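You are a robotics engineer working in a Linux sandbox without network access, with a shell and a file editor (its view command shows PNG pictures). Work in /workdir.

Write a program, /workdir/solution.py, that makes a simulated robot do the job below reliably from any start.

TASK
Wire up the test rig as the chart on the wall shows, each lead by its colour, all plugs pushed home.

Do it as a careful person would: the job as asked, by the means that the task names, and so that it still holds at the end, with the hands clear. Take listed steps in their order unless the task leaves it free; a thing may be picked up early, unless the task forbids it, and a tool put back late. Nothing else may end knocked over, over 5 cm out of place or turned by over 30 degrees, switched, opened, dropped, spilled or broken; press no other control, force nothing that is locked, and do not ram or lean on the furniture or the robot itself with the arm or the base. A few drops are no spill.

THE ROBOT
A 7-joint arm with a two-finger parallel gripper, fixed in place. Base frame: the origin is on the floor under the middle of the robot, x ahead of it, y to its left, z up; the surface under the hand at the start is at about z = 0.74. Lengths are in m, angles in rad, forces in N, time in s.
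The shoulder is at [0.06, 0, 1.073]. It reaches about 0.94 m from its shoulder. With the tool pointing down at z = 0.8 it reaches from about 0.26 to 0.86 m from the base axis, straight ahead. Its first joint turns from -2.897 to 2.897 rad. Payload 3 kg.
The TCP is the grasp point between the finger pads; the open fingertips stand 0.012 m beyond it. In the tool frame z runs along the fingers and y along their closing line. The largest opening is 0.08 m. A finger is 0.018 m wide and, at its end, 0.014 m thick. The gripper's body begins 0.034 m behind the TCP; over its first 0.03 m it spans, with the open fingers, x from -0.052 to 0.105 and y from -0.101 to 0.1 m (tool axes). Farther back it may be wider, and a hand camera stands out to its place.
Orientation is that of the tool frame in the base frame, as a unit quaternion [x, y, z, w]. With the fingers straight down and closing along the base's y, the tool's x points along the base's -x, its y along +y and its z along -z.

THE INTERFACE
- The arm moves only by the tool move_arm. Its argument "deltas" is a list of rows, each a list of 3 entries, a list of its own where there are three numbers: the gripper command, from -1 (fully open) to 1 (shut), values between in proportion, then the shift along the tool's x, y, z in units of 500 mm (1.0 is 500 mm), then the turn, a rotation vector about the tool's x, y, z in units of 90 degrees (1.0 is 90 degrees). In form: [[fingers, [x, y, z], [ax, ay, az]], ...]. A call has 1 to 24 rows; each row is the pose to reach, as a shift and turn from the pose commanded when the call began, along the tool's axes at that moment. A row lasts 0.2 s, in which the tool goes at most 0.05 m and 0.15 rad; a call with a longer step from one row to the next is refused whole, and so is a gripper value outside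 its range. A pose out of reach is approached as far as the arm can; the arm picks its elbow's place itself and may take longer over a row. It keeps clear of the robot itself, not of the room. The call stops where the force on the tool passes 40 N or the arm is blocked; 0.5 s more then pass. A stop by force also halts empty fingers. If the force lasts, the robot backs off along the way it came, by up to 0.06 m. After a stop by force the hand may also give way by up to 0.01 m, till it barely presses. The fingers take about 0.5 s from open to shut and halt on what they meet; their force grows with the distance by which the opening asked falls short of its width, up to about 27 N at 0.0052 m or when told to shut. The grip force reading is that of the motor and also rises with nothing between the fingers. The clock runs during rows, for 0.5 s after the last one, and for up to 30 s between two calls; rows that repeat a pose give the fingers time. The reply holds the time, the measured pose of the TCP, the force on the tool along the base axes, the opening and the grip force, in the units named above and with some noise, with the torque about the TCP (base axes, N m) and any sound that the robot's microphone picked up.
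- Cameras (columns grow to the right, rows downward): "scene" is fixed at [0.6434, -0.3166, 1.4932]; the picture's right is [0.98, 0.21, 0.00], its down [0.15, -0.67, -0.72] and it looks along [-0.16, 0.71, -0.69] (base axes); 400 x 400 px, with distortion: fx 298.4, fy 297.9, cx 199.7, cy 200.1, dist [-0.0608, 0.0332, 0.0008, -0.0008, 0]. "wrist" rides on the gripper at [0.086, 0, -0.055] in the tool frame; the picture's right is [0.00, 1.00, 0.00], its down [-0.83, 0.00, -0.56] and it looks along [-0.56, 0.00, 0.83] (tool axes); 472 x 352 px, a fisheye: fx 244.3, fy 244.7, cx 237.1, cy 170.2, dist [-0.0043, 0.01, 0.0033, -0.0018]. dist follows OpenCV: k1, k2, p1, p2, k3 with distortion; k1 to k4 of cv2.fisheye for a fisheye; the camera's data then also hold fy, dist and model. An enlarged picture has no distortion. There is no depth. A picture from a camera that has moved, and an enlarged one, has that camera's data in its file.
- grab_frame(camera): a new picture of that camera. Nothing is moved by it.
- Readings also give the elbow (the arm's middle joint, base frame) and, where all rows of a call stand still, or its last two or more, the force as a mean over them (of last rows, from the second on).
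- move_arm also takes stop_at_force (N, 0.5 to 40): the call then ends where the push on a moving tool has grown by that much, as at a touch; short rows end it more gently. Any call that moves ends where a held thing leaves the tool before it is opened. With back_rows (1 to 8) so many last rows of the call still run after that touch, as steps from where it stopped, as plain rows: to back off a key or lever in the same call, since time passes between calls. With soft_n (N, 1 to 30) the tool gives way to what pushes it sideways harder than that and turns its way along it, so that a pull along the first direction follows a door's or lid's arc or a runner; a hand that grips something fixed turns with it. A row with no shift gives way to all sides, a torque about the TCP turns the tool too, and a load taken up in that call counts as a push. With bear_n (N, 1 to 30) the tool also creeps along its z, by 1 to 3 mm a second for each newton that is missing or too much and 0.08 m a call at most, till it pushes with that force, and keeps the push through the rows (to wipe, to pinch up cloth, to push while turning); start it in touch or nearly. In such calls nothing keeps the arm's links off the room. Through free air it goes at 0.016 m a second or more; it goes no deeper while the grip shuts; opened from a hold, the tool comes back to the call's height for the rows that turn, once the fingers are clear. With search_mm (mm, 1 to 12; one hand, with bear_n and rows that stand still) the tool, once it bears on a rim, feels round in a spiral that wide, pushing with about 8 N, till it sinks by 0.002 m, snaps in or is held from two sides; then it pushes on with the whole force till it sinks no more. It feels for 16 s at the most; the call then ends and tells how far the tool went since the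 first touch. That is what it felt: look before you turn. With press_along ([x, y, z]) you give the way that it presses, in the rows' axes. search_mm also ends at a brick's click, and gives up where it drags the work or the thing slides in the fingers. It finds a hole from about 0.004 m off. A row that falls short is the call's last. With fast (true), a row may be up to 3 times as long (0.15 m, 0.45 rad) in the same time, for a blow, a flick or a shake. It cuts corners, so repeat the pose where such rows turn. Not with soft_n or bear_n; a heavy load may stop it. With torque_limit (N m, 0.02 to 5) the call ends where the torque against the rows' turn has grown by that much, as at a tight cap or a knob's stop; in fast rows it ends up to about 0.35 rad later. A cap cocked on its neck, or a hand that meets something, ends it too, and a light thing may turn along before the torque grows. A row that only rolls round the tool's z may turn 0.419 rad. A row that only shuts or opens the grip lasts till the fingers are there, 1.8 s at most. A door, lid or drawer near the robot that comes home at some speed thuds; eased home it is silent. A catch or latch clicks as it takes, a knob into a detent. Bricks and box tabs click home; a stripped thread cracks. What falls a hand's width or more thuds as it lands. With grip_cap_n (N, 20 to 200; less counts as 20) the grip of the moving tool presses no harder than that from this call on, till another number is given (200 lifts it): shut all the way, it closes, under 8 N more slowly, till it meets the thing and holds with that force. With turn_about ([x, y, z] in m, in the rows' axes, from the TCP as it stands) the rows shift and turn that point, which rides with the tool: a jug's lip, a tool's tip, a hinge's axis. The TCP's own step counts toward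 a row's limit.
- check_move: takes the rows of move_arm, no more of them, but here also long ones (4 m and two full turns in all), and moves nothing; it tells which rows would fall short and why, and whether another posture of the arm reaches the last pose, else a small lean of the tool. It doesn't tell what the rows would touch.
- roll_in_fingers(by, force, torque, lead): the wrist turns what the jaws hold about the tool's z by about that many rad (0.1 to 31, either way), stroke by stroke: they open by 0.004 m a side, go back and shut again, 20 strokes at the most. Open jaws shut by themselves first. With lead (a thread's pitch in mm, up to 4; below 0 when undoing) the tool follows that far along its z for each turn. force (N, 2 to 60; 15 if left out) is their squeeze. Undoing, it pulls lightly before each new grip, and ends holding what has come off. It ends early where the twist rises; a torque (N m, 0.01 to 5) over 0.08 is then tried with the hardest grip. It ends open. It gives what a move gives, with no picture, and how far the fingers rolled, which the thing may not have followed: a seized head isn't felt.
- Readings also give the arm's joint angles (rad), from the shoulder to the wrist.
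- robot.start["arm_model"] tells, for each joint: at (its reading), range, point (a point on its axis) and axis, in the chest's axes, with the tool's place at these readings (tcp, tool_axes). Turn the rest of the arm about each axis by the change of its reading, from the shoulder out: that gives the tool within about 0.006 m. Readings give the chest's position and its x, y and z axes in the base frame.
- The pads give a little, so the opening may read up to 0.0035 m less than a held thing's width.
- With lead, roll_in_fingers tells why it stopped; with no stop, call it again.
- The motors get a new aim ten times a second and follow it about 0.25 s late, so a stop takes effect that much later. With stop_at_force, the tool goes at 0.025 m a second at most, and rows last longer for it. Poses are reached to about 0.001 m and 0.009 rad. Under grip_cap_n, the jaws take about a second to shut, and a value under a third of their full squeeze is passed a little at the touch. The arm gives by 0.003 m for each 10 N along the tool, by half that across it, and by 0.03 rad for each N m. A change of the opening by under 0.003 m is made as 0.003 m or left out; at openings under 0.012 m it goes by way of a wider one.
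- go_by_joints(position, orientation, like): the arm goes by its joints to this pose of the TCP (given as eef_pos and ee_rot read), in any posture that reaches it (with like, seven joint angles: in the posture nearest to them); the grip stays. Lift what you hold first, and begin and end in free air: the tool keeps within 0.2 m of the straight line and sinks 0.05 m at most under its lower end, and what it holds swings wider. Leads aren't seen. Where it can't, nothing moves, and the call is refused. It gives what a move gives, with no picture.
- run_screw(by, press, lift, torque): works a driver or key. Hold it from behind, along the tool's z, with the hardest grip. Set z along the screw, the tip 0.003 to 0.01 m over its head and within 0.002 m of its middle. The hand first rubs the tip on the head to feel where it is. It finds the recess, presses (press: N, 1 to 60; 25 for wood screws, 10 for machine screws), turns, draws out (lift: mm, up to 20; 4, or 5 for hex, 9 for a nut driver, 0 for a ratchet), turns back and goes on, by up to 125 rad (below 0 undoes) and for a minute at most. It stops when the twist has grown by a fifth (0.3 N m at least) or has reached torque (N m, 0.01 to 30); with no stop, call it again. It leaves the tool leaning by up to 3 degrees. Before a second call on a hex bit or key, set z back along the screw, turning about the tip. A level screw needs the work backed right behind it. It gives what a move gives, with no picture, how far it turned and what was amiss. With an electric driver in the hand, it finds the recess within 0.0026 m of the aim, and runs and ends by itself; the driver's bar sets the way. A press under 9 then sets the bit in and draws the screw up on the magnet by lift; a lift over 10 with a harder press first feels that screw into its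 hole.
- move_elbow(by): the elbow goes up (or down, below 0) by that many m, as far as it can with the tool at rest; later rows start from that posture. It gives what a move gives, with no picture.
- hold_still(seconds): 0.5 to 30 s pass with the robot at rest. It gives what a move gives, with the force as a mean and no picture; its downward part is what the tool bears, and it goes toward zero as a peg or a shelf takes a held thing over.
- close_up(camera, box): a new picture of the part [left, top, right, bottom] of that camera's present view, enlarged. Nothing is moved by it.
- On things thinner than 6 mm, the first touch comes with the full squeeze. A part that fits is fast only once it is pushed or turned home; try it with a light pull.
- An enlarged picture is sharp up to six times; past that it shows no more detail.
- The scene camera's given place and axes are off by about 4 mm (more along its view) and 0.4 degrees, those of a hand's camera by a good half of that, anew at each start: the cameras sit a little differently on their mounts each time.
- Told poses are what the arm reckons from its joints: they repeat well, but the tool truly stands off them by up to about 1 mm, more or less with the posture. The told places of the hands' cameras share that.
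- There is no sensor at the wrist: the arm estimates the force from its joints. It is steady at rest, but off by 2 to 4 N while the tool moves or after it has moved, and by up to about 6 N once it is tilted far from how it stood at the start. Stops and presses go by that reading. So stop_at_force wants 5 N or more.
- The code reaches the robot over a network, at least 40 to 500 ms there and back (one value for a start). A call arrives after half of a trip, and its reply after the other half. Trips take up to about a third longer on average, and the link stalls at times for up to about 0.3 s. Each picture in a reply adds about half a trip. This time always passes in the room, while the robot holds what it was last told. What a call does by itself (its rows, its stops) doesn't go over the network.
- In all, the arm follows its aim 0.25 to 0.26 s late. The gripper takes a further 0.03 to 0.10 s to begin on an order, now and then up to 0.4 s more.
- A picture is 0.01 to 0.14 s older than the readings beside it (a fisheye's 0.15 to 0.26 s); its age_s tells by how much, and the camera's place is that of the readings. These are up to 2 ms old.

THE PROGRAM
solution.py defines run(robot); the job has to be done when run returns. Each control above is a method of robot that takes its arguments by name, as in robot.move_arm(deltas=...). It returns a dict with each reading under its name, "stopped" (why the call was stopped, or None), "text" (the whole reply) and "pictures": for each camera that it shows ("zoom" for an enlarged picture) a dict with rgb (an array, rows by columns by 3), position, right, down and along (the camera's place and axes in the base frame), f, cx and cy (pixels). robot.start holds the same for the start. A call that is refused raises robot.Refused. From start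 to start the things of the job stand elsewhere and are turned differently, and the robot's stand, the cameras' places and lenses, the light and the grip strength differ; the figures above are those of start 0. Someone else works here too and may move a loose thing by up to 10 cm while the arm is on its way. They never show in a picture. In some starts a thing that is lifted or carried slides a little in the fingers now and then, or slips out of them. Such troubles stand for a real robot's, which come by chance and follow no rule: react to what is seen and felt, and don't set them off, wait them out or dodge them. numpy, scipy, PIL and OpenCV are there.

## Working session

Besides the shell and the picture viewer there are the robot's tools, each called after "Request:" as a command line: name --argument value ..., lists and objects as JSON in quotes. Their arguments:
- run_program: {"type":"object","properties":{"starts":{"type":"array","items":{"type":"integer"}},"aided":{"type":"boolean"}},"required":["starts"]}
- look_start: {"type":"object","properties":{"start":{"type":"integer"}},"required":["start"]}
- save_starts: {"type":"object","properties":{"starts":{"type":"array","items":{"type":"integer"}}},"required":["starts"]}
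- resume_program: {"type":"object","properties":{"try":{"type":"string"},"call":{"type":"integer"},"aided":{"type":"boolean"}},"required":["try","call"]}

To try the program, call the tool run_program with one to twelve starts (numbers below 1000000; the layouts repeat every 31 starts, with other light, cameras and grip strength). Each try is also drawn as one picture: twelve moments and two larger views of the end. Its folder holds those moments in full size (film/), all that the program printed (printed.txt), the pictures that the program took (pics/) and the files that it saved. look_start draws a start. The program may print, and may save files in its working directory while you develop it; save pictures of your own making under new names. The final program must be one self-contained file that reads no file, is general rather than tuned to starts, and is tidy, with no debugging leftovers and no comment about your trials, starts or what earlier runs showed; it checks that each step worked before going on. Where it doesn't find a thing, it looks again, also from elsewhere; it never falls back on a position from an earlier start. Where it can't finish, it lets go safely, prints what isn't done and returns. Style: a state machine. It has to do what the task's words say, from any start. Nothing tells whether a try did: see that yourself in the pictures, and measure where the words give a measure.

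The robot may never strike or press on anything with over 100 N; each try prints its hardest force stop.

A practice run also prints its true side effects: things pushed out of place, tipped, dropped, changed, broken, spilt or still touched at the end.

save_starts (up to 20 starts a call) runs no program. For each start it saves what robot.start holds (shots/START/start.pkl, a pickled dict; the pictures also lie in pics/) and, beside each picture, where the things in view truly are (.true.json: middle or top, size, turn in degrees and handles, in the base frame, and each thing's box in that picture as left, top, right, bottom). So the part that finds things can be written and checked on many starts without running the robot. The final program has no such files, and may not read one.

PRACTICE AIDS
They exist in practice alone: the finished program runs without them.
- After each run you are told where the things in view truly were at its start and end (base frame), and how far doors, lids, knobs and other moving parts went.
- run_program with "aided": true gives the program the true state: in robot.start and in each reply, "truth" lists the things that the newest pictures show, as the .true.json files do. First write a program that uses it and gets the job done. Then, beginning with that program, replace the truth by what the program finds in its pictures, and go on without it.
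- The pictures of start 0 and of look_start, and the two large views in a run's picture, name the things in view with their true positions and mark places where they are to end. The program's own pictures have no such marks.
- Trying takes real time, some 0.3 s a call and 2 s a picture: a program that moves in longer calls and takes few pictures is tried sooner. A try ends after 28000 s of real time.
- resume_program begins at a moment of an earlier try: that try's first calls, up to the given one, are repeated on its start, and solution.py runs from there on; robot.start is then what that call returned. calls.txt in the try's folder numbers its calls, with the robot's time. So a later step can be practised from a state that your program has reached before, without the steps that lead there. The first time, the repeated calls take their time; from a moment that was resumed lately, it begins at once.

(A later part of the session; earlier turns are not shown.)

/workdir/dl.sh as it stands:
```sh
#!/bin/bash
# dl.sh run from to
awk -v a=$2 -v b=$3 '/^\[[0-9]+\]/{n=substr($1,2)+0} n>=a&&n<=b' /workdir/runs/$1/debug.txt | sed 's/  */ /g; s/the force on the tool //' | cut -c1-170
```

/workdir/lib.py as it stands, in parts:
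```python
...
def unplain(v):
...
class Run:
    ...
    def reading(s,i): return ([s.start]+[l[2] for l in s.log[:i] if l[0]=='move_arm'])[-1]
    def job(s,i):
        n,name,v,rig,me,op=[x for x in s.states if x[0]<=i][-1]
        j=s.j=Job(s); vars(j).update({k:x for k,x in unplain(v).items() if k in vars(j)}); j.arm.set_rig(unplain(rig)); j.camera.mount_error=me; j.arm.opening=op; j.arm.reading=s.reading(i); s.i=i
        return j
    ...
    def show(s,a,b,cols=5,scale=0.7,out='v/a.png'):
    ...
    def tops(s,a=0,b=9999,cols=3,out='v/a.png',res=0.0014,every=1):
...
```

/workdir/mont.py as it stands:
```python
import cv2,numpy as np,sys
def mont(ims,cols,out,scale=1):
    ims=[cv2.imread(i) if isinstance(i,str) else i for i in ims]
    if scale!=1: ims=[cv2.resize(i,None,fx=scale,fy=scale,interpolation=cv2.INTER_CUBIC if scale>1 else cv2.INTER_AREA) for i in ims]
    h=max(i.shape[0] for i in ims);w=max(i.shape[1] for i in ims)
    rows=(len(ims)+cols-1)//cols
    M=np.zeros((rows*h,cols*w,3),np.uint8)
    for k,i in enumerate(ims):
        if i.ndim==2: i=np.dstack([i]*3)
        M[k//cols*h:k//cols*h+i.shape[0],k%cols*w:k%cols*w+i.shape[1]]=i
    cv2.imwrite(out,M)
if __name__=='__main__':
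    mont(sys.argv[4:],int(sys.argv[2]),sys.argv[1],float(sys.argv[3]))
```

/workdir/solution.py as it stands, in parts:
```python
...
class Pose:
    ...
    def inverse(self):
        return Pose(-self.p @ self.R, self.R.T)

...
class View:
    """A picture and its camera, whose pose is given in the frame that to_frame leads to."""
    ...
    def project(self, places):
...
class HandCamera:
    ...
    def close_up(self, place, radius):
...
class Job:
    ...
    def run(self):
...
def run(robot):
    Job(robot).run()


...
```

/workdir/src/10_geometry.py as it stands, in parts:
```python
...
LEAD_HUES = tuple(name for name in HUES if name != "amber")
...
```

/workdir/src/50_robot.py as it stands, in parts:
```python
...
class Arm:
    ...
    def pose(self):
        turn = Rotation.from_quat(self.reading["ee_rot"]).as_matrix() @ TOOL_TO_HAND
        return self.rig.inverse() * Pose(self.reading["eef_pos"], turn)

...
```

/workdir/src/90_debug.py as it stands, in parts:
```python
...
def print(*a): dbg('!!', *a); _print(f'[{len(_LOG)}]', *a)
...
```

Request:
run_program --starts '[1,3,4,9,14,16]'

```text
start 1: the program ran to its end; ended at 820 s after 573 calls; force stops 0; side effects: none; picture: runs/014_start1/film.png
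truly, at the start (base frame, m): green lead middle [0.061, 0.534, 0.742]; green plug middle [0.129, 0.617, 0.745], turned -53.0 degrees; green plug middle [0.16, 0.575, 0.745], turned -53.0 degrees; purple lead middle [0.211, 0.611, 0.742]; purple plug middle [0.243, 0.717, 0.745], turned -40.0 degrees; purple plug middle [0.283, 0.684, 0.745], turned -40.0 degrees; orange lead middle [0.306, 0.468, 0.742]; orange plug middle [0.341, 0.567, 0.745], turned -29.0 degrees; orange plug middle [0.387, 0.541, 0.745], turned -29.0 degrees; red lead middle [0.368, 0.378, 0.742]; red plug middle [0.365, 0.485, 0.745], turned -12.0 degrees; red plug middle [0.416, 0.474, 0.745], turned -12.0 degrees; yellow lead middle [0.425, 0.409, 0.742]; yellow plug middle [0.466, 0.506, 0.745], turned -76.0 degrees; yellow plug middle [0.479, 0.456, 0.745], turned -76.0 degrees; blue lead middle [0.521, 0.233, 0.742]
truly, at the end (base frame, m): green lead middle [0.281, 0.586, 0.751]; green plug middle [0.302, 0.705, 0.763], turned -45.0 degrees; green plug middle [0.401, 0.607, 0.763], turned -45.0 degrees; purple lead middle [0.19, 0.674, 0.752]; purple plug middle [0.229, 0.779, 0.763], turned -45.0 degrees; purple plug middle [0.274, 0.734, 0.763], turned -45.0 degrees; orange lead middle [0.432, 0.435, 0.752]; orange plug middle [0.457, 0.549, 0.763], turned -45.0 degrees; orange plug middle [0.554, 0.453, 0.763], turned -45.0 degrees; red lead middle [0.318, 0.546, 0.752]; red plug middle [0.351, 0.656, 0.763], turned -45.0 degrees; red plug middle [0.429, 0.578, 0.763], turned -45.0 degrees; yellow lead middle [0.504, 0.377, 0.751]; yellow plug middle [0.505, 0.5, 0.763], turned -45.0 degrees; yellow plug middle [0.582, 0.425, 0.763], turned -45.0 degrees; blue lead middle [0.623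, 0.241, 0.752]
[223] yellow lead: the plug didn't go in
[337] orange lead: the fingers didn't get the plug alone
[573] All plugs are home.
t=819 real=820 cpu=63 calls=573

start 3: the program ran to its end; ended at 718 s after 477 calls; force stops 1, the hardest at 40 N; side effects: none; picture: runs/014_start3/film.png
truly, at the start (base frame, m): green lead middle [0.294, 0.45, 0.743]; green plug middle [0.384, 0.527, 0.745], turned -61.0 degrees; green plug middle [0.393, 0.46, 0.745], turned -60.0 degrees; purple lead middle [0.234, 0.427, 0.744]; purple plug middle [0.308, 0.505, 0.745], turned -57.0 degrees; purple plug middle [0.337, 0.461, 0.746], turned -59.0 degrees; orange lead middle [0.33, 0.306, 0.742]; orange plug middle [0.357, 0.409, 0.745], turned -29.0 degrees; orange plug middle [0.403, 0.384, 0.745], turned -29.0 degrees; red lead middle [0.422, 0.317, 0.742]; red plug middle [0.456, 0.416, 0.745], turned -31.0 degrees; red plug middle [0.501, 0.39, 0.745], turned -33.0 degrees; yellow lead middle [0.378, 0.173, 0.742]; yellow plug middle [0.437, 0.261, 0.745], turned -47.0 degrees; yellow plug middle [0.471, 0.224, 0.745], turned -47.0 degrees; blue lead middle [0.563, 0.091, 0.745]
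truly, at the end (base frame, m): green lead middle [0.352, 0.444, 0.751]; green plug middle [0.373, 0.564, 0.763], turned -45.0 degrees; green plug middle [0.472, 0.465, 0.763], turned -45.0 degrees; purple lead middle [0.248, 0.543, 0.752]; purple plug middle [0.3, 0.638, 0.763], turned -45.0 degrees; purple plug middle [0.345, 0.592, 0.763], turned -45.0 degrees; orange lead middle [0.506, 0.29, 0.752]; orange plug middle [0.528, 0.408, 0.763], turned -45.0 degrees; orange plug middle [0.624, 0.312, 0.763], turned -45.0 degrees; red lead middle [0.389, 0.405, 0.752]; red plug middle [0.422, 0.514, 0.763], turned -45.0 degrees; red plug middle [0.5, 0.436, 0.763], turned -45.0 degrees; yellow lead middle [0.544, 0.25, 0.751]; yellow plug middle [0.576, 0.36, 0.763], turned -45.0 degrees; yellow plug middle [0.653, 0.283, 0.763], turned -45.0 degrees; blue lead middle [0.679, 0.131, 0.754]
[379] white lead: the fingers didn't get the plug alone
[477] All plugs are home.
t=718 real=765 cpu=51 calls=477

start 4: the program ran to its end; ended at 925 s after 666 calls; force stops 0; side effects: rig blue lead a on the floor; rig blue lead b on the floor; picture: runs/014_start4/film.png
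truly, at the start (base frame, m): green lead middle [0.17, 0.736, 0.742]; green plug middle [0.267, 0.782, 0.745], turned -79.0 degrees; green plug middle [0.277, 0.731, 0.745], turned -79.0 degrees; purple lead middle [0.281, 0.52, 0.742]; purple plug middle [0.337, 0.611, 0.745], turned -46.0 degrees; purple plug middle [0.373, 0.574, 0.745], turned -46.0 degrees; orange lead middle [0.379, 0.417, 0.742]; orange plug middle [0.386, 0.523, 0.745], turned -18.0 degrees; orange plug middle [0.436, 0.507, 0.745], turned -18.0 degrees; red lead middle [0.426, 0.491, 0.747]; red plug middle [0.524, 0.52, 0.745], turned -82.0 degrees; red plug middle [0.531, 0.468, 0.745], turned -82.0 degrees; yellow lead middle [0.477, 0.32, 0.743]; yellow plug middle [0.546, 0.402, 0.745], turned -55.0 degrees; yellow plug middle [0.578, 0.356, 0.746], turned -55.0 degrees; blue lead middle [0.57, 0.327, 0.742]
truly, at the end (base frame, m): green lead middle [0.186, 0.442, 0.74]; green plug middle [0.273, 0.528, 0.745], turned 151.0 degrees; green plug middle [0.17, 0.547, 0.745], turned 157.0 degrees; purple lead middle [0.251, 0.682, 0.752]; purple plug middle [0.3, 0.779, 0.763], turned -45.0 degrees; purple plug middle [0.345, 0.734, 0.763], turned -45.0 degrees; orange lead middle [0.507, 0.431, 0.752]; orange plug middle [0.528, 0.549, 0.763], turned -45.0 degrees; orange plug middle [0.624, 0.453, 0.763], turned -45.0 degrees; red lead middle [0.385, 0.552, 0.752]; red plug middle [0.422, 0.656, 0.763], turned -45.0 degrees; red plug middle [0.5, 0.578, 0.763], turned -45.0 degrees; yellow lead middle [0.542, 0.392, 0.752]; yellow plug middle [0.576, 0.501, 0.763], turned -45.0 degrees; yellow plug middle [0.653, 0.425, 0.763], turned -45.0 degrees; blue lead middle [0.555,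 0.106, 0.003]
[117] red lead: the fingers can't get at the cord's middle
[315] green lead: the plug isn't where it was seen
[460] green lead: the plug isn't where it was seen
[477] green lead: the fingers didn't get the cord alone
[489] green lead: the plug isn't where it was seen
[501] green lead: the plug isn't where it was seen
[533] green lead: the plug isn't where it was seen
[545] green lead: the plug isn't where it was seen
[557] green lead: the fingers can't get at the cord's middle
[559] green lead: the fingers can't get at the cord
[571] green lead: the plug isn't where it was seen
[583] green lead: the fingers can't get at the cord's middle
[585] green lead: the fingers can't get at the cord
[597] green lead: the plug isn't where it was seen
[609] green lead: the fingers can't get at the cord's middle
[611] green lead: the fingers can't get at the cord
[666] Not done: green plug into socket 3 from the left; green plug into socket 5 from the left; blue plug into socket 12 from the left; blue plug into socket 14 from the left.
t=925 real=904 cpu=96 calls=666

start 9: the program ran to its end; ended at 741 s after 561 calls; force stops 0; side effects: rig red lead a on the floor; rig red lead b on the floor; picture: runs/014_start9/film.png
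truly, at the start (base frame, m): green lead middle [0.133, 0.623, 0.742]; green plug middle [0.195, 0.711, 0.745], turned -49.0 degrees; green plug middle [0.229, 0.671, 0.745], turned -49.0 degrees; purple lead middle [0.21, 0.48, 0.742]; purple plug middle [0.273, 0.567, 0.745], turned -51.0 degrees; purple plug middle [0.306, 0.527, 0.745], turned -51.0 degrees; orange lead middle [0.289, 0.469, 0.742]; orange plug middle [0.372, 0.54, 0.745], turned -74.0 degrees; orange plug middle [0.387, 0.49, 0.745], turned -74.0 degrees; red lead middle [0.413, 0.352, 0.742]; red plug middle [0.427, 0.458, 0.745], turned -21.0 degrees; red plug middle [0.475, 0.439, 0.745], turned -21.0 degrees; yellow lead middle [0.429, 0.256, 0.744]; yellow plug middle [0.461, 0.355, 0.745], turned -35.0 degrees; yellow plug middle [0.515, 0.328, 0.748], turned -39.0 degrees; blue lead middle [0.502, 0.303, 0.742]
truly, at the end (base frame, m): green lead middle [0.317, 0.55, 0.752]; green plug middle [0.338, 0.67, 0.763], turned -45.0 degrees; green plug middle [0.437, 0.571, 0.763], turned -45.0 degrees; purple lead middle [0.213, 0.649, 0.752]; purple plug middle [0.264, 0.744, 0.763], turned -45.0 degrees; purple plug middle [0.309, 0.698, 0.763], turned -45.0 degrees; orange lead middle [0.478, 0.39, 0.752]; orange plug middle [0.493, 0.514, 0.763], turned -45.0 degrees; orange plug middle [0.589, 0.418, 0.763], turned -45.0 degrees; red lead middle [0.185, 0.289, 0.006]; red plug middle [0.08, 0.243, 0.005], turned -45.0 degrees; red plug middle [0.168, 0.175, 0.005], turned -28.0 degrees; yellow lead middle [0.508, 0.356, 0.752]; yellow plug middle [0.541, 0.466, 0.763], turned -45.0 degrees; yellow plug middle [0.617, 0.389, 0.763], turned -45.0 degrees; blue lead middle [0.659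, 0.206, 0.753]
[561] Not done: red plug into socket 4 from the left; red plug into socket 6 from the left.
t=741 real=760 cpu=76 calls=561

start 14: the program ran to its end; ended at 665 s after 515 calls; force stops 0; side effects: none; picture: runs/014_start14/film.png
truly, at the start (base frame, m): green lead middle [0.625, 0.086, 0.742]; green plug middle [0.715, 0.142, 0.745], turned -69.0 degrees; green plug middle [0.733, 0.093, 0.745], turned -69.0 degrees; purple lead middle [0.553, 0.007, 0.743]; purple plug middle [0.646, 0.059, 0.745], turned -75.0 degrees; purple plug middle [0.661, 0.007, 0.746], turned -77.0 degrees; orange lead middle [0.642, -0.035, 0.744]; orange plug middle [0.748, -0.036, 0.745], turned -104.0 degrees; orange plug middle [0.737, -0.086, 0.745], turned -105.0 degrees; red lead middle [0.577, -0.089, 0.742]; red plug middle [0.683, -0.088, 0.745], turned -103.0 degrees; red plug middle [0.671, -0.139, 0.745], turned -103.0 degrees; yellow lead middle [0.57, -0.233, 0.742]; yellow plug middle [0.676, -0.239, 0.745], turned -108.0 degrees; yellow plug middle [0.66, -0.289, 0.745], turned -108.0 degrees; blue lead middle [0.488, -0.303, 0.742]
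truly, at the end (base frame, m): green lead middle [0.664, 0.018, 0.751]; green plug middle [0.763, 0.085, 0.763], turned -90.0 degrees; green plug middle [0.763, -0.055, 0.763], turned -90.0 degrees; purple lead middle [0.659, 0.155, 0.752]; purple plug middle [0.763, 0.189, 0.763], turned -90.0 degrees; purple plug middle [0.763, 0.125, 0.763], turned -90.0 degrees; orange lead middle [0.663, -0.204, 0.753]; orange plug middle [0.762, -0.135, 0.763], turned -90.0 degrees; orange plug middle [0.762, -0.271, 0.763], turned -90.0 degrees; red lead middle [0.663, -0.04, 0.757]; red plug middle [0.762, 0.015, 0.763], turned -90.0 degrees; red plug middle [0.762, -0.095, 0.763], turned -90.0 degrees; yellow lead middle [0.66, -0.257, 0.751]; yellow plug middle [0.761, -0.203, 0.763], turned -89.0 degrees; yellow plug middle [0.762, -0.311, 0.763], turned -90.0 degrees; blue lead middle [0.661, -0.47, 0.753]
[128] orange lead: the fingers can't get at the plug
[130] orange lead: the fingers can't get at the cord's middle
[515] All plugs are home.
t=665 real=747 cpu=57 calls=515

start 16: the program ran to its end; ended at 635 s after 512 calls; force stops 0; side effects: none; picture: runs/014_start16/film.png
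truly, at the start (base frame, m): green lead middle [0.326, 0.579, 0.742]; green plug middle [0.408, 0.648, 0.745], turned -64.0 degrees; green plug middle [0.431, 0.602, 0.745], turned -64.0 degrees; purple lead middle [0.336, 0.417, 0.742]; purple plug middle [0.378, 0.516, 0.745], turned -37.0 degrees; purple plug middle [0.419, 0.484, 0.745], turned -37.0 degrees; orange lead middle [0.521, 0.359, 0.742]; orange plug middle [0.545, 0.452, 0.745], turned -12.0 degrees; orange plug middle [0.596, 0.442, 0.745], turned -12.0 degrees; red lead middle [0.531, 0.281, 0.742]; red plug middle [0.576, 0.377, 0.745], turned -39.0 degrees; red plug middle [0.617, 0.345, 0.745], turned -39.0 degrees; yellow lead middle [0.623, 0.277, 0.742]; yellow plug middle [0.651, 0.382, 0.745], turned -34.0 degrees; yellow plug middle [0.693, 0.352, 0.745], turned -35.0 degrees; blue lead middle [0.632, 0.108, 0.742]
truly, at the end (base frame, m): green lead middle [0.458, 0.48, 0.752]; green plug middle [0.479, 0.599, 0.763], turned -45.0 degrees; green plug middle [0.578, 0.5, 0.763], turned -45.0 degrees; purple lead middle [0.357, 0.576, 0.751]; purple plug middle [0.406, 0.673, 0.763], turned -45.0 degrees; purple plug middle [0.451, 0.628, 0.763], turned -45.0 degrees; orange lead middle [0.603, 0.338, 0.753]; orange plug middle [0.634, 0.443, 0.763], turned -45.0 degrees; orange plug middle [0.73, 0.347, 0.763], turned -45.0 degrees; red lead middle [0.496, 0.439, 0.752]; red plug middle [0.528, 0.549, 0.763], turned -45.0 degrees; red plug middle [0.606, 0.471, 0.763], turned -45.0 degrees; yellow lead middle [0.656, 0.28, 0.751]; yellow plug middle [0.682, 0.395, 0.763], turned -45.0 degrees; yellow plug middle [0.759, 0.319, 0.763], turned -45.0 degrees; blue lead middle [0.785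, 0.188, 0.76]
[116] yellow lead: the plug didn't go in
[512] All plugs are home.
t=635 real=705 cpu=55 calls=512
```

```bash
cd /workdir; cat > t15.py <<'EOF'
from lib import *
np.set_printoptions(precision=0)
def hist(nm,c):
    r=Run(nm); out=[]
    for x in r.states:
        if x[1]=='choose':
            L=[l for l in unplain(x[2])['leads'] if l.colour==c]
            if L and L[0].ends[0].match<2 and L[0].cord[16,0]<-.3: out.append(f"{x[0]}@{r.reading(x[0])['t']:.0f}s {sorted([int(p.pose.p[0]*1e3) for p in L[0].ends])} {int(L[0].cord[:,0].min()*1e3)}")
    if out: print(nm,c,' | '.join(out[:9]))
for nm in sys.argv[1:]:
    for c in (*LEAD_HUES,'white'): hist(nm,c)
EOF
python3 t15.py 014_start{4,9,1,3}; rm v/a.png; python3 -c "
from lib import *
Run('014_start4').tops(0,540,4,res=0.0019)
"
```

```text
014_start4 red 249@359s [-237, -233] -344 | 280@400s [-238, -233] -346 | 313@441s [-602, -234] -580 | 325@460s [-237, -233] -391 | 355@497s [-236, -233] -381 | 386@538s [-237, -233] -345
014_start4 yellow 54@65s [-230, -223] -389 | 68@96s [-230, -223] -389 | 91@125s [-230, -223] -388 | 115@154s [-230, -223] -388 | 136@183s [-230, -223] -388 | 151@214s [-230, -223] -389 | 178@246s [-231, -223] -388 | 205@278s [-230, -223] -388 | 228@319s [-229, -223] -345
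014_start4 green 68@96s [-234, -222] -387 | 91@125s [-222, -188] -367 | 115@154s [-209, -162] -337 | 136@183s [-210, -162] -336 | 151@214s [-209, -162] -336 | 178@246s [-210, -163] -337 | 205@278s [-209, -162] -338 | 228@319s [-472, -163] -454 | 458@627s [-487, -163] -468
014_start4 blue 151@214s [-239, -228] -390 | 178@246s [-269, -228] -371 | 205@278s [-228, -205] -341
014_start9 yellow 37@31s [-146, -127] -303 | 73@102s [-145, -127] -303 | 96@144s [-228, -226] -384 | 119@184s [-228, -226] -385 | 152@226s [-229, -225] -384 | 185@267s [-228, -225] -381 | 216@307s [-229, -226] -388 | 248@348s [-229, -226] -380 | 281@390s [-228, -225] -386
014_start9 blue 119@184s [-230, -227] -387 | 152@226s [-230, -227] -387 | 185@267s [-230, -228] -385 | 216@307s [-230, -227] -385 | 248@348s [-230, -227] -388 | 281@390s [-231, -227] -385 | 318@436s [-230, -227] -382 | 352@477s [-231, -227] -387 | 382@514s [-229, -226] -379
014_start9 purple 37@31s [-135, -131] -301 | 53@62s [-227, -223] -386 | 73@102s [-226, -223] -385 | 96@144s [-227, -223] -385 | 119@184s [-227, -223] -384 | 152@226s [-227, -223] -387 | 185@267s [-227, -223] -381 | 216@307s [-227, -223] -384 | 248@348s [-227, -223] -381
014_start9 white 37@31s [-182, -158] -325 | 53@62s [-182, -158] -324 | 73@102s [-182, -159] -322 | 96@144s [-182, -158] -321 | 119@184s [-182, -158] -321 | 216@307s [-182, -158] -319 | 248@348s [-182, -158] -322 | 281@390s [-182, -158] -319 | 318@436s [-182, -158] -322
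014_start1 orange 123@181s [-226, -224] -387 | 150@218s [-226, -223] -389 | 177@256s [-226, -224] -387 | 204@291s [-226, -224] -388 | 234@335s [-226, -224] -388 | 261@370s [-225, -223] -388 | 291@409s [-220, -190] -339 | 322@450s [-221, -190] -341 | 341@476s [-221, -190] -340
014_start1 green 37@37s [-205, -197] -368 | 53@71s [-229, -223] -388 | 79@107s [-229, -222] -388 | 107@148s [-229, -223] -389 | 123@181s [-229, -223] -388
014_start1 blue 375@544s [-233, -230] -384 | 402@580s [-233, -230] -398 | 429@619s [-233, -230] -384
014_start1 white 37@37s [-194, -179] -349 | 53@71s [-194, -179] -348 | 79@107s [-194, -178] -349 | 107@148s [-193, -179] -349 | 123@181s [-193, -179] -349 | 150@218s [-194, -179] -348 | 177@256s [-194, -179] -350 | 204@291s [-195, -179] -350 | 234@335s [-194, -179] -350
014_start3 red 112@164s [-228, -226] -386 | 137@200s [-228, -226] -386 | 162@238s [-228, -226] -388 | 190@287s [-224, -169] -347 | 215@323s [-223, -158] -337 | 241@360s [-223, -158] -337 | 264@395s [-223, -159] -338
014_start3 yellow 37@42s [-181, -179] -348 | 68@87s [-182, -180] -349 | 97@130s [-181, -179] -348 | 112@164s [-181, -179] -349
014_start3 white 37@42s [-207, -183] -349 | 68@87s [-207, -183] -351 | 97@130s [-207, -183] -350 | 112@164s [-207, -183] -351 | 137@200s [-207, -183] -351 | 162@238s [-207, -183] -351 | 190@287s [-207, -183] -351 | 215@323s [-207, -183] -350 | 241@360s [-207, -183] -349
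```

View /workdir/v/a.png

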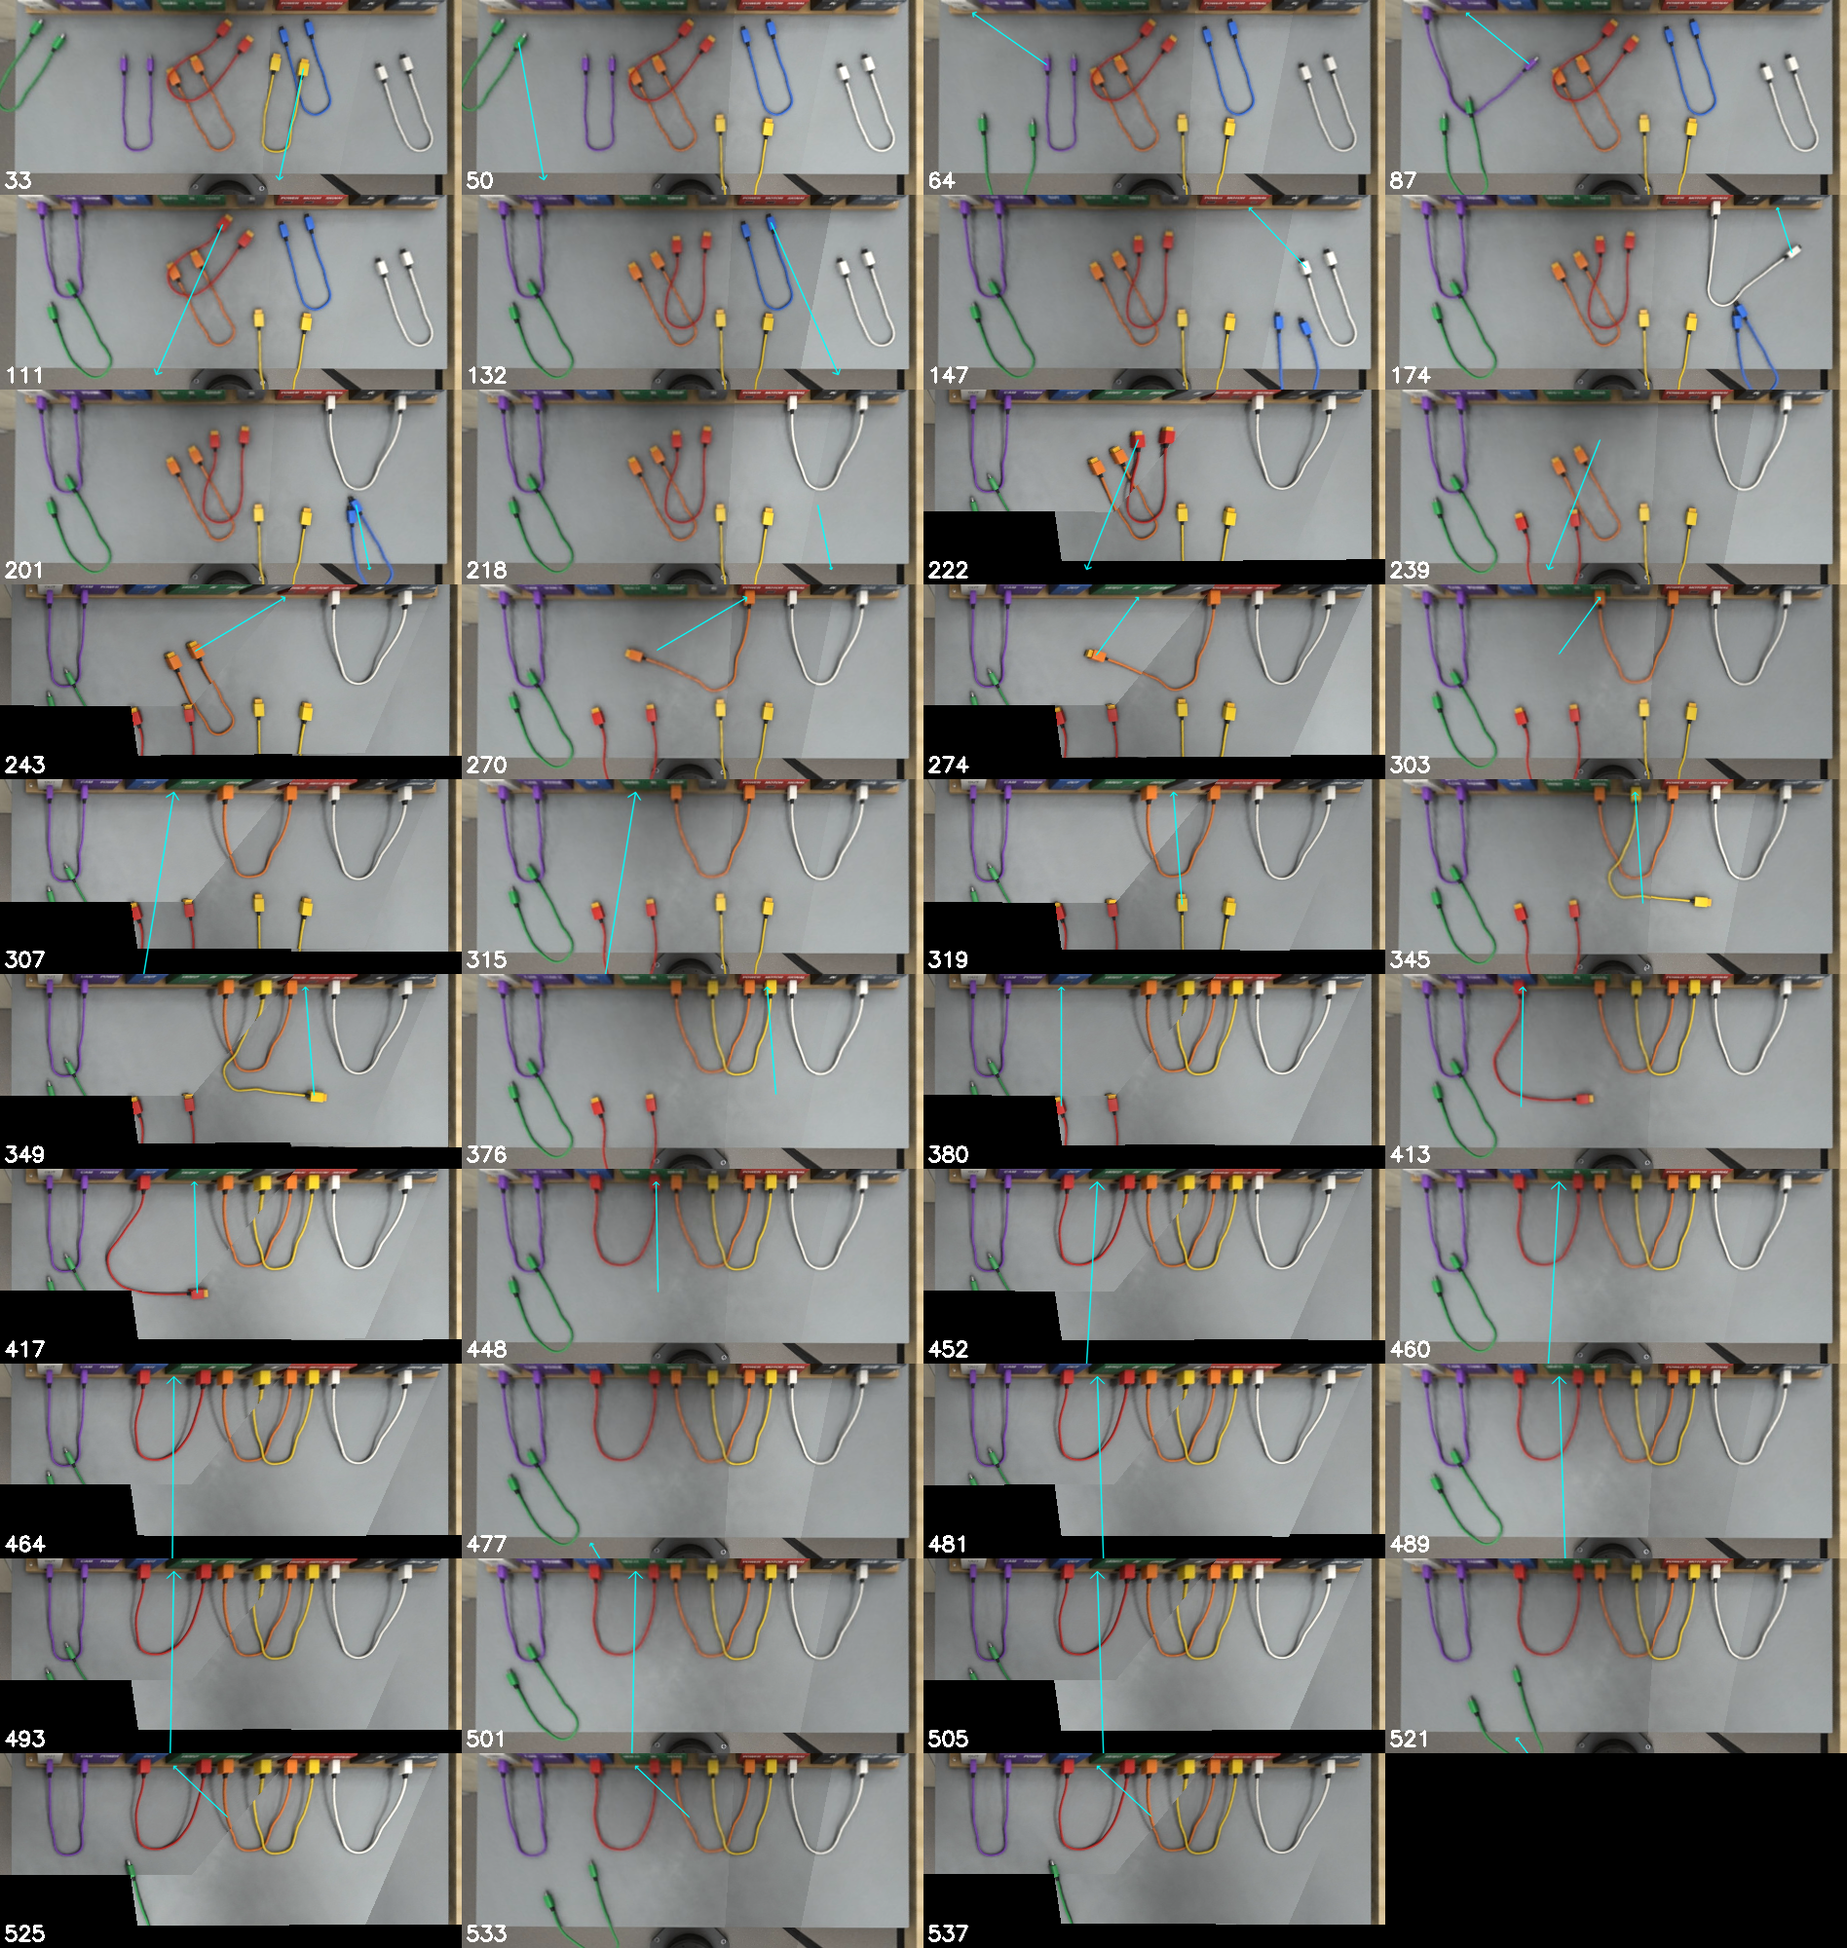

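```bash
cd /workdir && ./dl.sh 014_start4 205 218; grep -n -B3 -A6 -m1 thud runs/014_start9/debug.txt | cut -c1-200; rm v/a.png; python3 -c "
from lib import *
r=Run('014_start4')
for i in range(210,219):
    l=r.log[i-1]
    if l[0]=='move_arm': j=r.job(i); print(i,len(l[1]['deltas']),l[2]['t'],j.arm.pose.p,np.degrees(j.arm.pose.yaw),l[2]['grip_width'],l[2]['stopped'])
r.show(202,218,5,.7,'v/t1.png')
Run('014_start9').tops(0,200,4,res=0.0019,out='v/t2.png')
mont(['v/t1.png','v/t2.png'],1,'v/a.png')
"
```

```text
[205] t=278 choose
 -> blue [-205.9 -243.7 7.3] [30.7 -5.9 4.7] m=0.64 socket 13 aside -0.2705479966084648 under set() []
[205] t=278 take_cord
 cord grasp [-334.8 -252. 13.3] [32.5 0. 0. ] cost 1 w 0.0027
[213] t=292 lay_aside
 mv 218 [-387.5 -270.6 59.6] [90.2 -0.1 -0.1] F [ 1.6 1.3 -1. ] w 0.0129 ['heard: thud, thud']
[218] t=305 survey
19-[53] t=62 take_cord
20-   cord grasp [-244.5  -52.6   13.3] [-63.8   0.    0. ] cost 2 w 0.0029
21-[58] t=74 lay_aside
22:     mv 60 [-384.2   49.9   33.8] [-89.9  -0.    0.1] F [ 0.4 -0.8  0. ] w 0.0026  ['heard: thud']
23-     mv 62 [-388.    48.8   14.6] [-89.9  -0.    0.1] F [ 0.4  0.2 -0.4] w 0.0127  ['heard: thud']
24-[63] t=87 survey
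25-[67] t=91 survey
26-[73] t=102 choose
27-   -> yellow [-145.7  -62.     5.5] [11.8  0.1  0. ] m=0.77 socket 7 aside -0.020999999999999963 under set() []
28-[73] t=102 take_cord
210 2 288.8 [-0.3349 -0.2527  0.0136] 32.76239008391195 0.0137 None
211 2 289.8 [-0.3343 -0.2516  0.0134] 32.27908211730655 0.0137 None
212 2 290.8 [-0.3351 -0.2523  0.0135] 32.27908211730655 0.0137 None
213 1 291.7 [-0.335  -0.2523  0.0135] 32.279299933753556 0.0027 None
214 17 295.7 [-0.2189 -0.2368  0.2462] 32.189572304012465 0.0027 None
215 24 301.3 [-0.3792 -0.2726  0.0723] 90.16892060672397 0.0027 None
216 4 302.7 [-0.3875 -0.2705  0.0142] 90.1688796430402 0.0027 None
217 1 303.6 [-0.3875 -0.2705  0.0142] 90.1688796430402 0.0129 None
218 4 305.1 [-0.3875 -0.2706  0.0596] 90.1688796430402 0.0129 None
```

View /workdir/v/a.png

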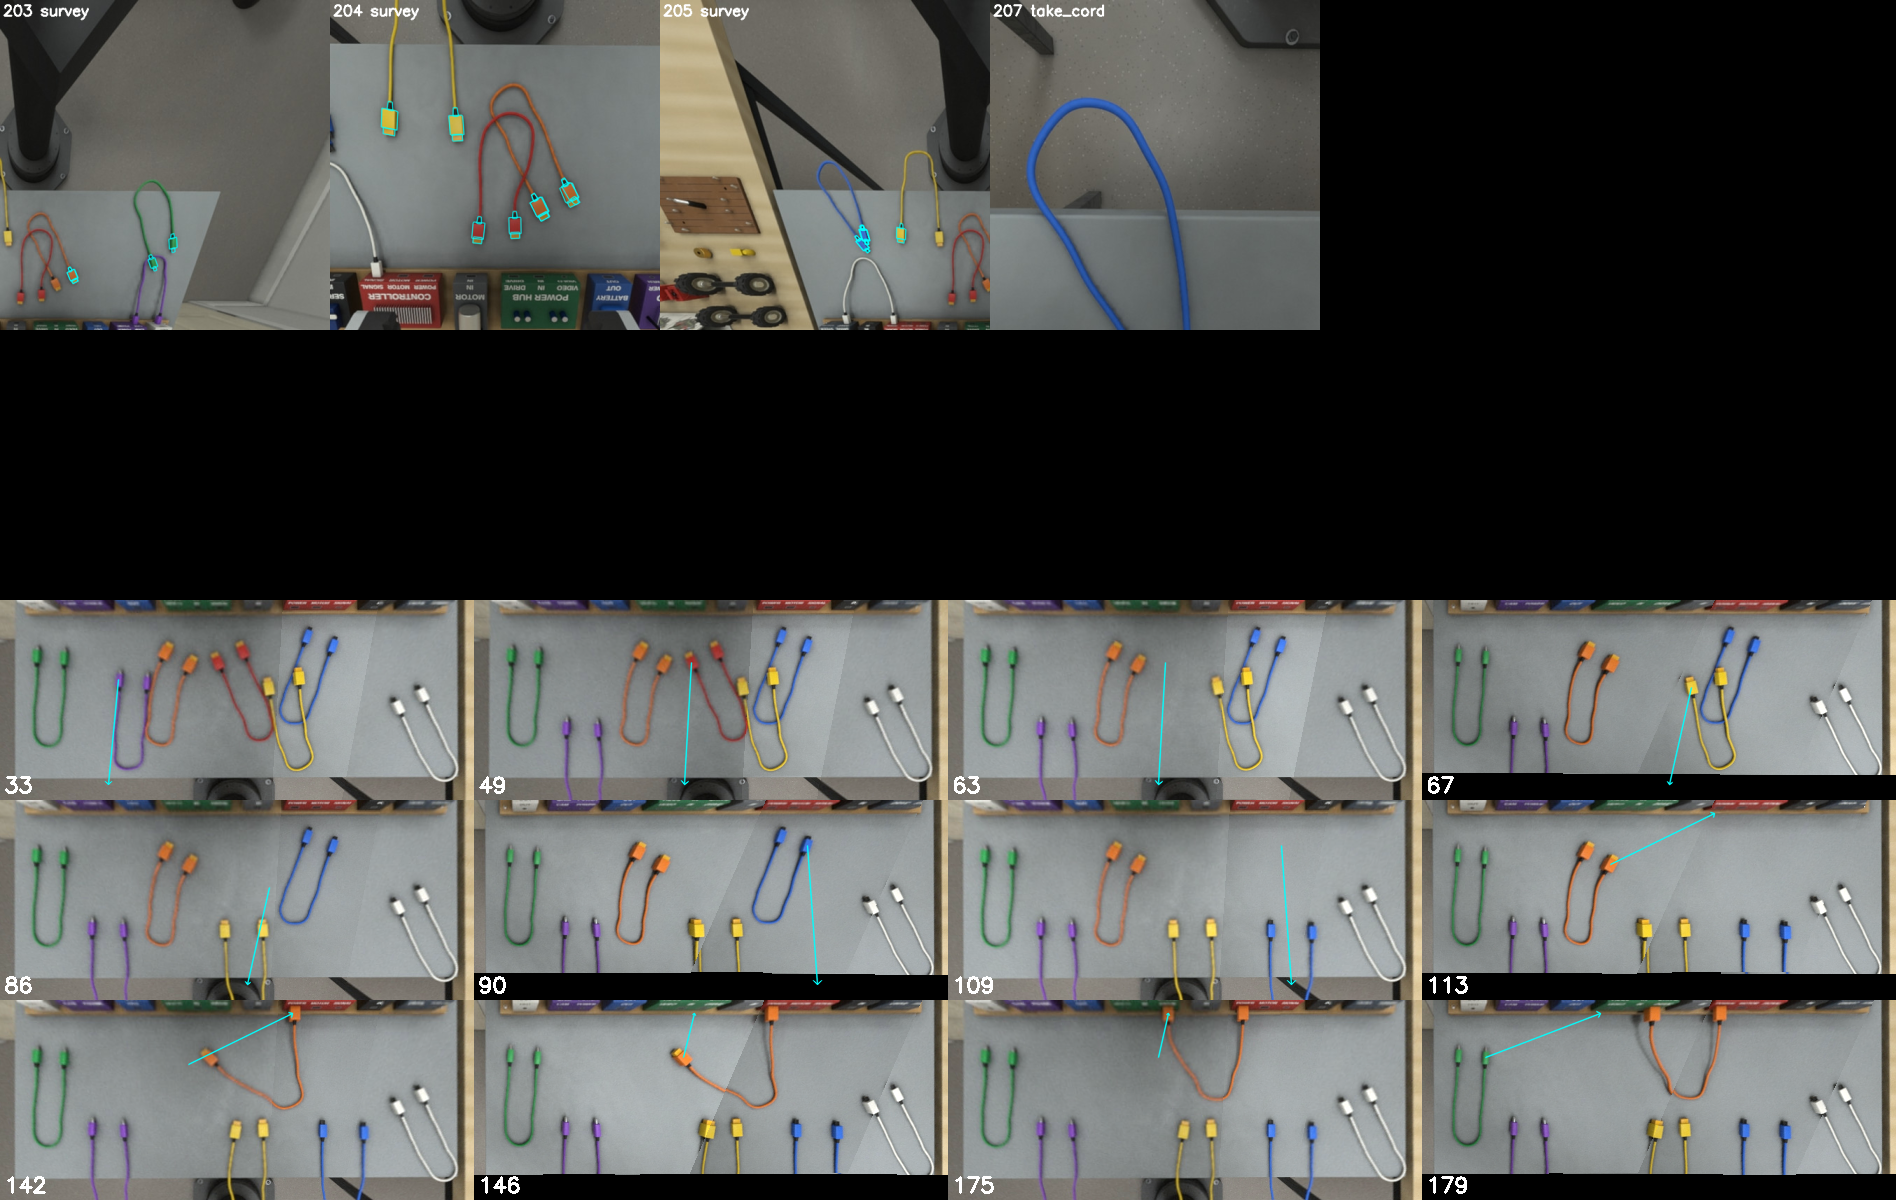

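```bash
cd /workdir && python3 -c "
from lib import *
r=Run('014_start9')
open('solution.py','w').write('def run(robot):\n'+''.join(f'    robot.move_arm(**{r.log[i-1][1]!r})\n' for i in (59,60)))
"; sed -n 56,62p runs/014_start9/calls.txt | cut -c1-100
```

```text
56 70.1 s move_arm
57 72.5 s move_arm
58 73.5 s move_arm
59 77.8 s move_arm
60 83.5 s move_arm
61 84.5 s move_arm
62 85.4 s move_arm
```

Request:
resume_program --try "014_start9" --call 58

```text
start 9: the program ran to its end; ended at 84 s after 2 calls; force stops 0; side effects: rig red lead is still touched; picture: runs/015_start9/film.png
truly, at the start (base frame, m): green lead middle [0.133, 0.623, 0.742]; green plug middle [0.195, 0.711, 0.745], turned -49.0 degrees; green plug middle [0.229, 0.671, 0.745], turned -49.0 degrees; purple lead middle [0.21, 0.48, 0.742]; purple plug middle [0.273, 0.567, 0.745], turned -51.0 degrees; purple plug middle [0.306, 0.527, 0.745], turned -51.0 degrees; orange lead middle [0.289, 0.469, 0.742]; orange plug middle [0.372, 0.54, 0.745], turned -74.0 degrees; orange plug middle [0.387, 0.49, 0.745], turned -74.0 degrees; red lead middle [0.413, 0.352, 0.742]; red plug middle [0.427, 0.458, 0.745], turned -21.0 degrees; red plug middle [0.475, 0.439, 0.745], turned -21.0 degrees; yellow lead middle [0.429, 0.256, 0.744]; yellow plug middle [0.461, 0.355, 0.745], turned -35.0 degrees; yellow plug middle [0.515, 0.328, 0.748], turned -39.0 degrees; blue lead middle [0.502, 0.303, 0.742]
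truly, at the end (base frame, m): green lead middle [0.133, 0.623, 0.742]; green plug middle [0.195, 0.711, 0.745], turned -49.0 degrees; green plug middle [0.229, 0.671, 0.745], turned -49.0 degrees; purple lead middle [0.118, 0.443, 0.741]; purple plug middle [0.171, 0.539, 0.745], turned -47.0 degrees; purple plug middle [0.211, 0.494, 0.745], turned -41.0 degrees; orange lead middle [0.289, 0.468, 0.742]; orange plug middle [0.372, 0.54, 0.745], turned -74.0 degrees; orange plug middle [0.387, 0.49, 0.745], turned -74.0 degrees; red lead middle [0.199, 0.242, 0.701]; red plug middle [0.161, 0.238, 0.603], turned -46.0 degrees; red plug middle [0.204, 0.215, 0.6], turned -41.0 degrees; yellow lead middle [0.431, 0.255, 0.744]; yellow plug middle [0.463, 0.355, 0.745], turned -32.0 degrees; yellow plug middle [0.515, 0.328, 0.748], turned -40.0 degrees; blue lead middle [0.502, 0.303, 0.742]
```

```bash
cd /workdir && ls runs/015_start9/film; rm v/a.png; python3 -c "
from lib import *
ims=[cv2.imread(f) for f in sorted(glob.glob('runs/015_start9/film/*'))]; print([i.shape for i in ims]); mont(ims[:12],4,'v/a.png',min(1,470/ims[0].shape[1]))
"
```

```text
00_0s.png
01_5s.png
02_17s.png
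03_26s.png
04_32s.png
05_40s.png
06_51s.png
07_56s.png
08_62s.png
09_70s.png
10_83s.png
11_84s.png
[(400, 640, 3), (400, 640, 3), (400, 640, 3), (400, 640, 3), (400, 640, 3), (400, 640, 3), (400, 640, 3), (400, 640, 3), (400, 640, 3), (400, 640, 3), (400, 640, 3), (400, 640, 3)]
```

View /workdir/v/a.png

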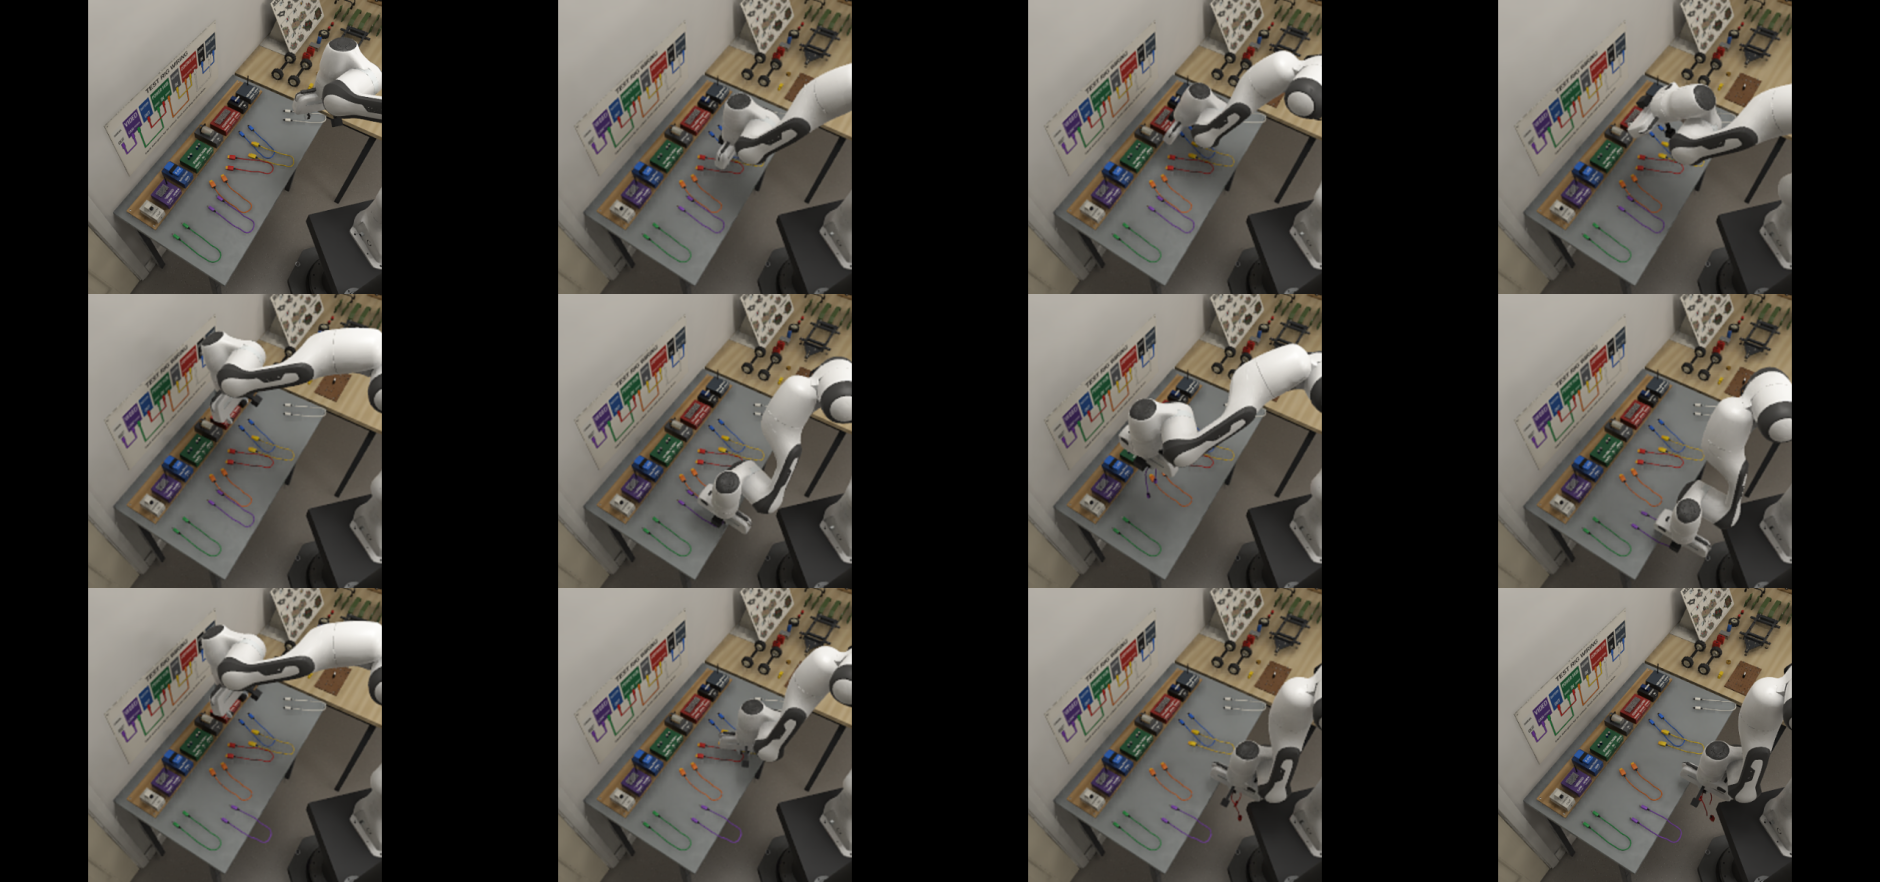

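```bash
cd /workdir && python3 -c "
from lib import *
r=Run('014_start9'); j=r.job(59); v=View(r.start['pictures']['scene'],j.arm.rig.inverse()); u=v.project(np.array([-0.18,0.03,0.11])); box=[int(x) for x in (*(u-60),*(u+60))]; print(box,v.pose.p)
d=r.log[59][1]['deltas']
s=f'''def run(robot):
    robot.move_arm(**{r.log[58][1]!r})
    for k in range(8): print(robot.close_up(camera='scene',box={box})['text'][:30].replace(chr(10),' '),end=' ')
    robot.hold_still(seconds=3)
    for k in range(4): robot.close_up(camera='scene',box={box})
    robot.move_arm(deltas={d[:13]!r})
    for k in range(3): robot.close_up(camera='scene',box={box})
'''
open('solution.py','w').write(s)
"
```

```text
[160, 159, 280, 279] [-0.4869  0.637   1.2088]
```

Request:
resume_program --try "014_start9" --call 58

```text
start 9: the program ran to its end; ended at 86 s after 18 calls; force stops 0; side effects: rig red lead is still touched; picture: runs/016_start9/film.png
truly, at the start (base frame, m): green lead middle [0.133, 0.623, 0.742]; green plug middle [0.195, 0.711, 0.745], turned -49.0 degrees; green plug middle [0.229, 0.671, 0.745], turned -49.0 degrees; purple lead middle [0.21, 0.48, 0.742]; purple plug middle [0.273, 0.567, 0.745], turned -51.0 degrees; purple plug middle [0.306, 0.527, 0.745], turned -51.0 degrees; orange lead middle [0.289, 0.469, 0.742]; orange plug middle [0.372, 0.54, 0.745], turned -74.0 degrees; orange plug middle [0.387, 0.49, 0.745], turned -74.0 degrees; red lead middle [0.413, 0.352, 0.742]; red plug middle [0.427, 0.458, 0.745], turned -21.0 degrees; red plug middle [0.475, 0.439, 0.745], turned -21.0 degrees; yellow lead middle [0.429, 0.256, 0.744]; yellow plug middle [0.461, 0.355, 0.745], turned -35.0 degrees; yellow plug middle [0.515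, 0.328, 0.748], turned -39.0 degrees; blue lead middle [0.502, 0.303, 0.742]
truly, at the end (base frame, m): green lead middle [0.133, 0.623, 0.742]; green plug middle [0.195, 0.711, 0.745], turned -49.0 degrees; green plug middle [0.229, 0.671, 0.745], turned -49.0 degrees; purple lead middle [0.118, 0.443, 0.741]; purple plug middle [0.171, 0.539, 0.745], turned -47.0 degrees; purple plug middle [0.211, 0.494, 0.745], turned -41.0 degrees; orange lead middle [0.289, 0.468, 0.742]; orange plug middle [0.372, 0.54, 0.745], turned -74.0 degrees; orange plug middle [0.387, 0.49, 0.745], turned -74.0 degrees; red lead middle [0.292, 0.335, 0.858]; red plug middle [0.262, 0.352, 0.756], turned -48.0 degrees; red plug middle [0.312, 0.298, 0.756], turned -43.0 degrees; yellow lead middle [0.431, 0.255, 0.744]; yellow plug middle [0.463, 0.355, 0.745], turned -32.0 degrees; yellow plug middle [0.515, 0.328, 0.748], turned -40.0 degrees; blue lead middle [0.502, 0.303, 0.742]
3.32 times; it has an f, cx an 3.32 times; it has an f, cx an 3.32 times; it has an f, cx an 3.32 times; it has an f, cx an 3.32 times; it has an f, cx an 3.32 times; it has an f, cx an 3.32 times; it has an f, cx an 3.32 times; it has an f, cx an
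```

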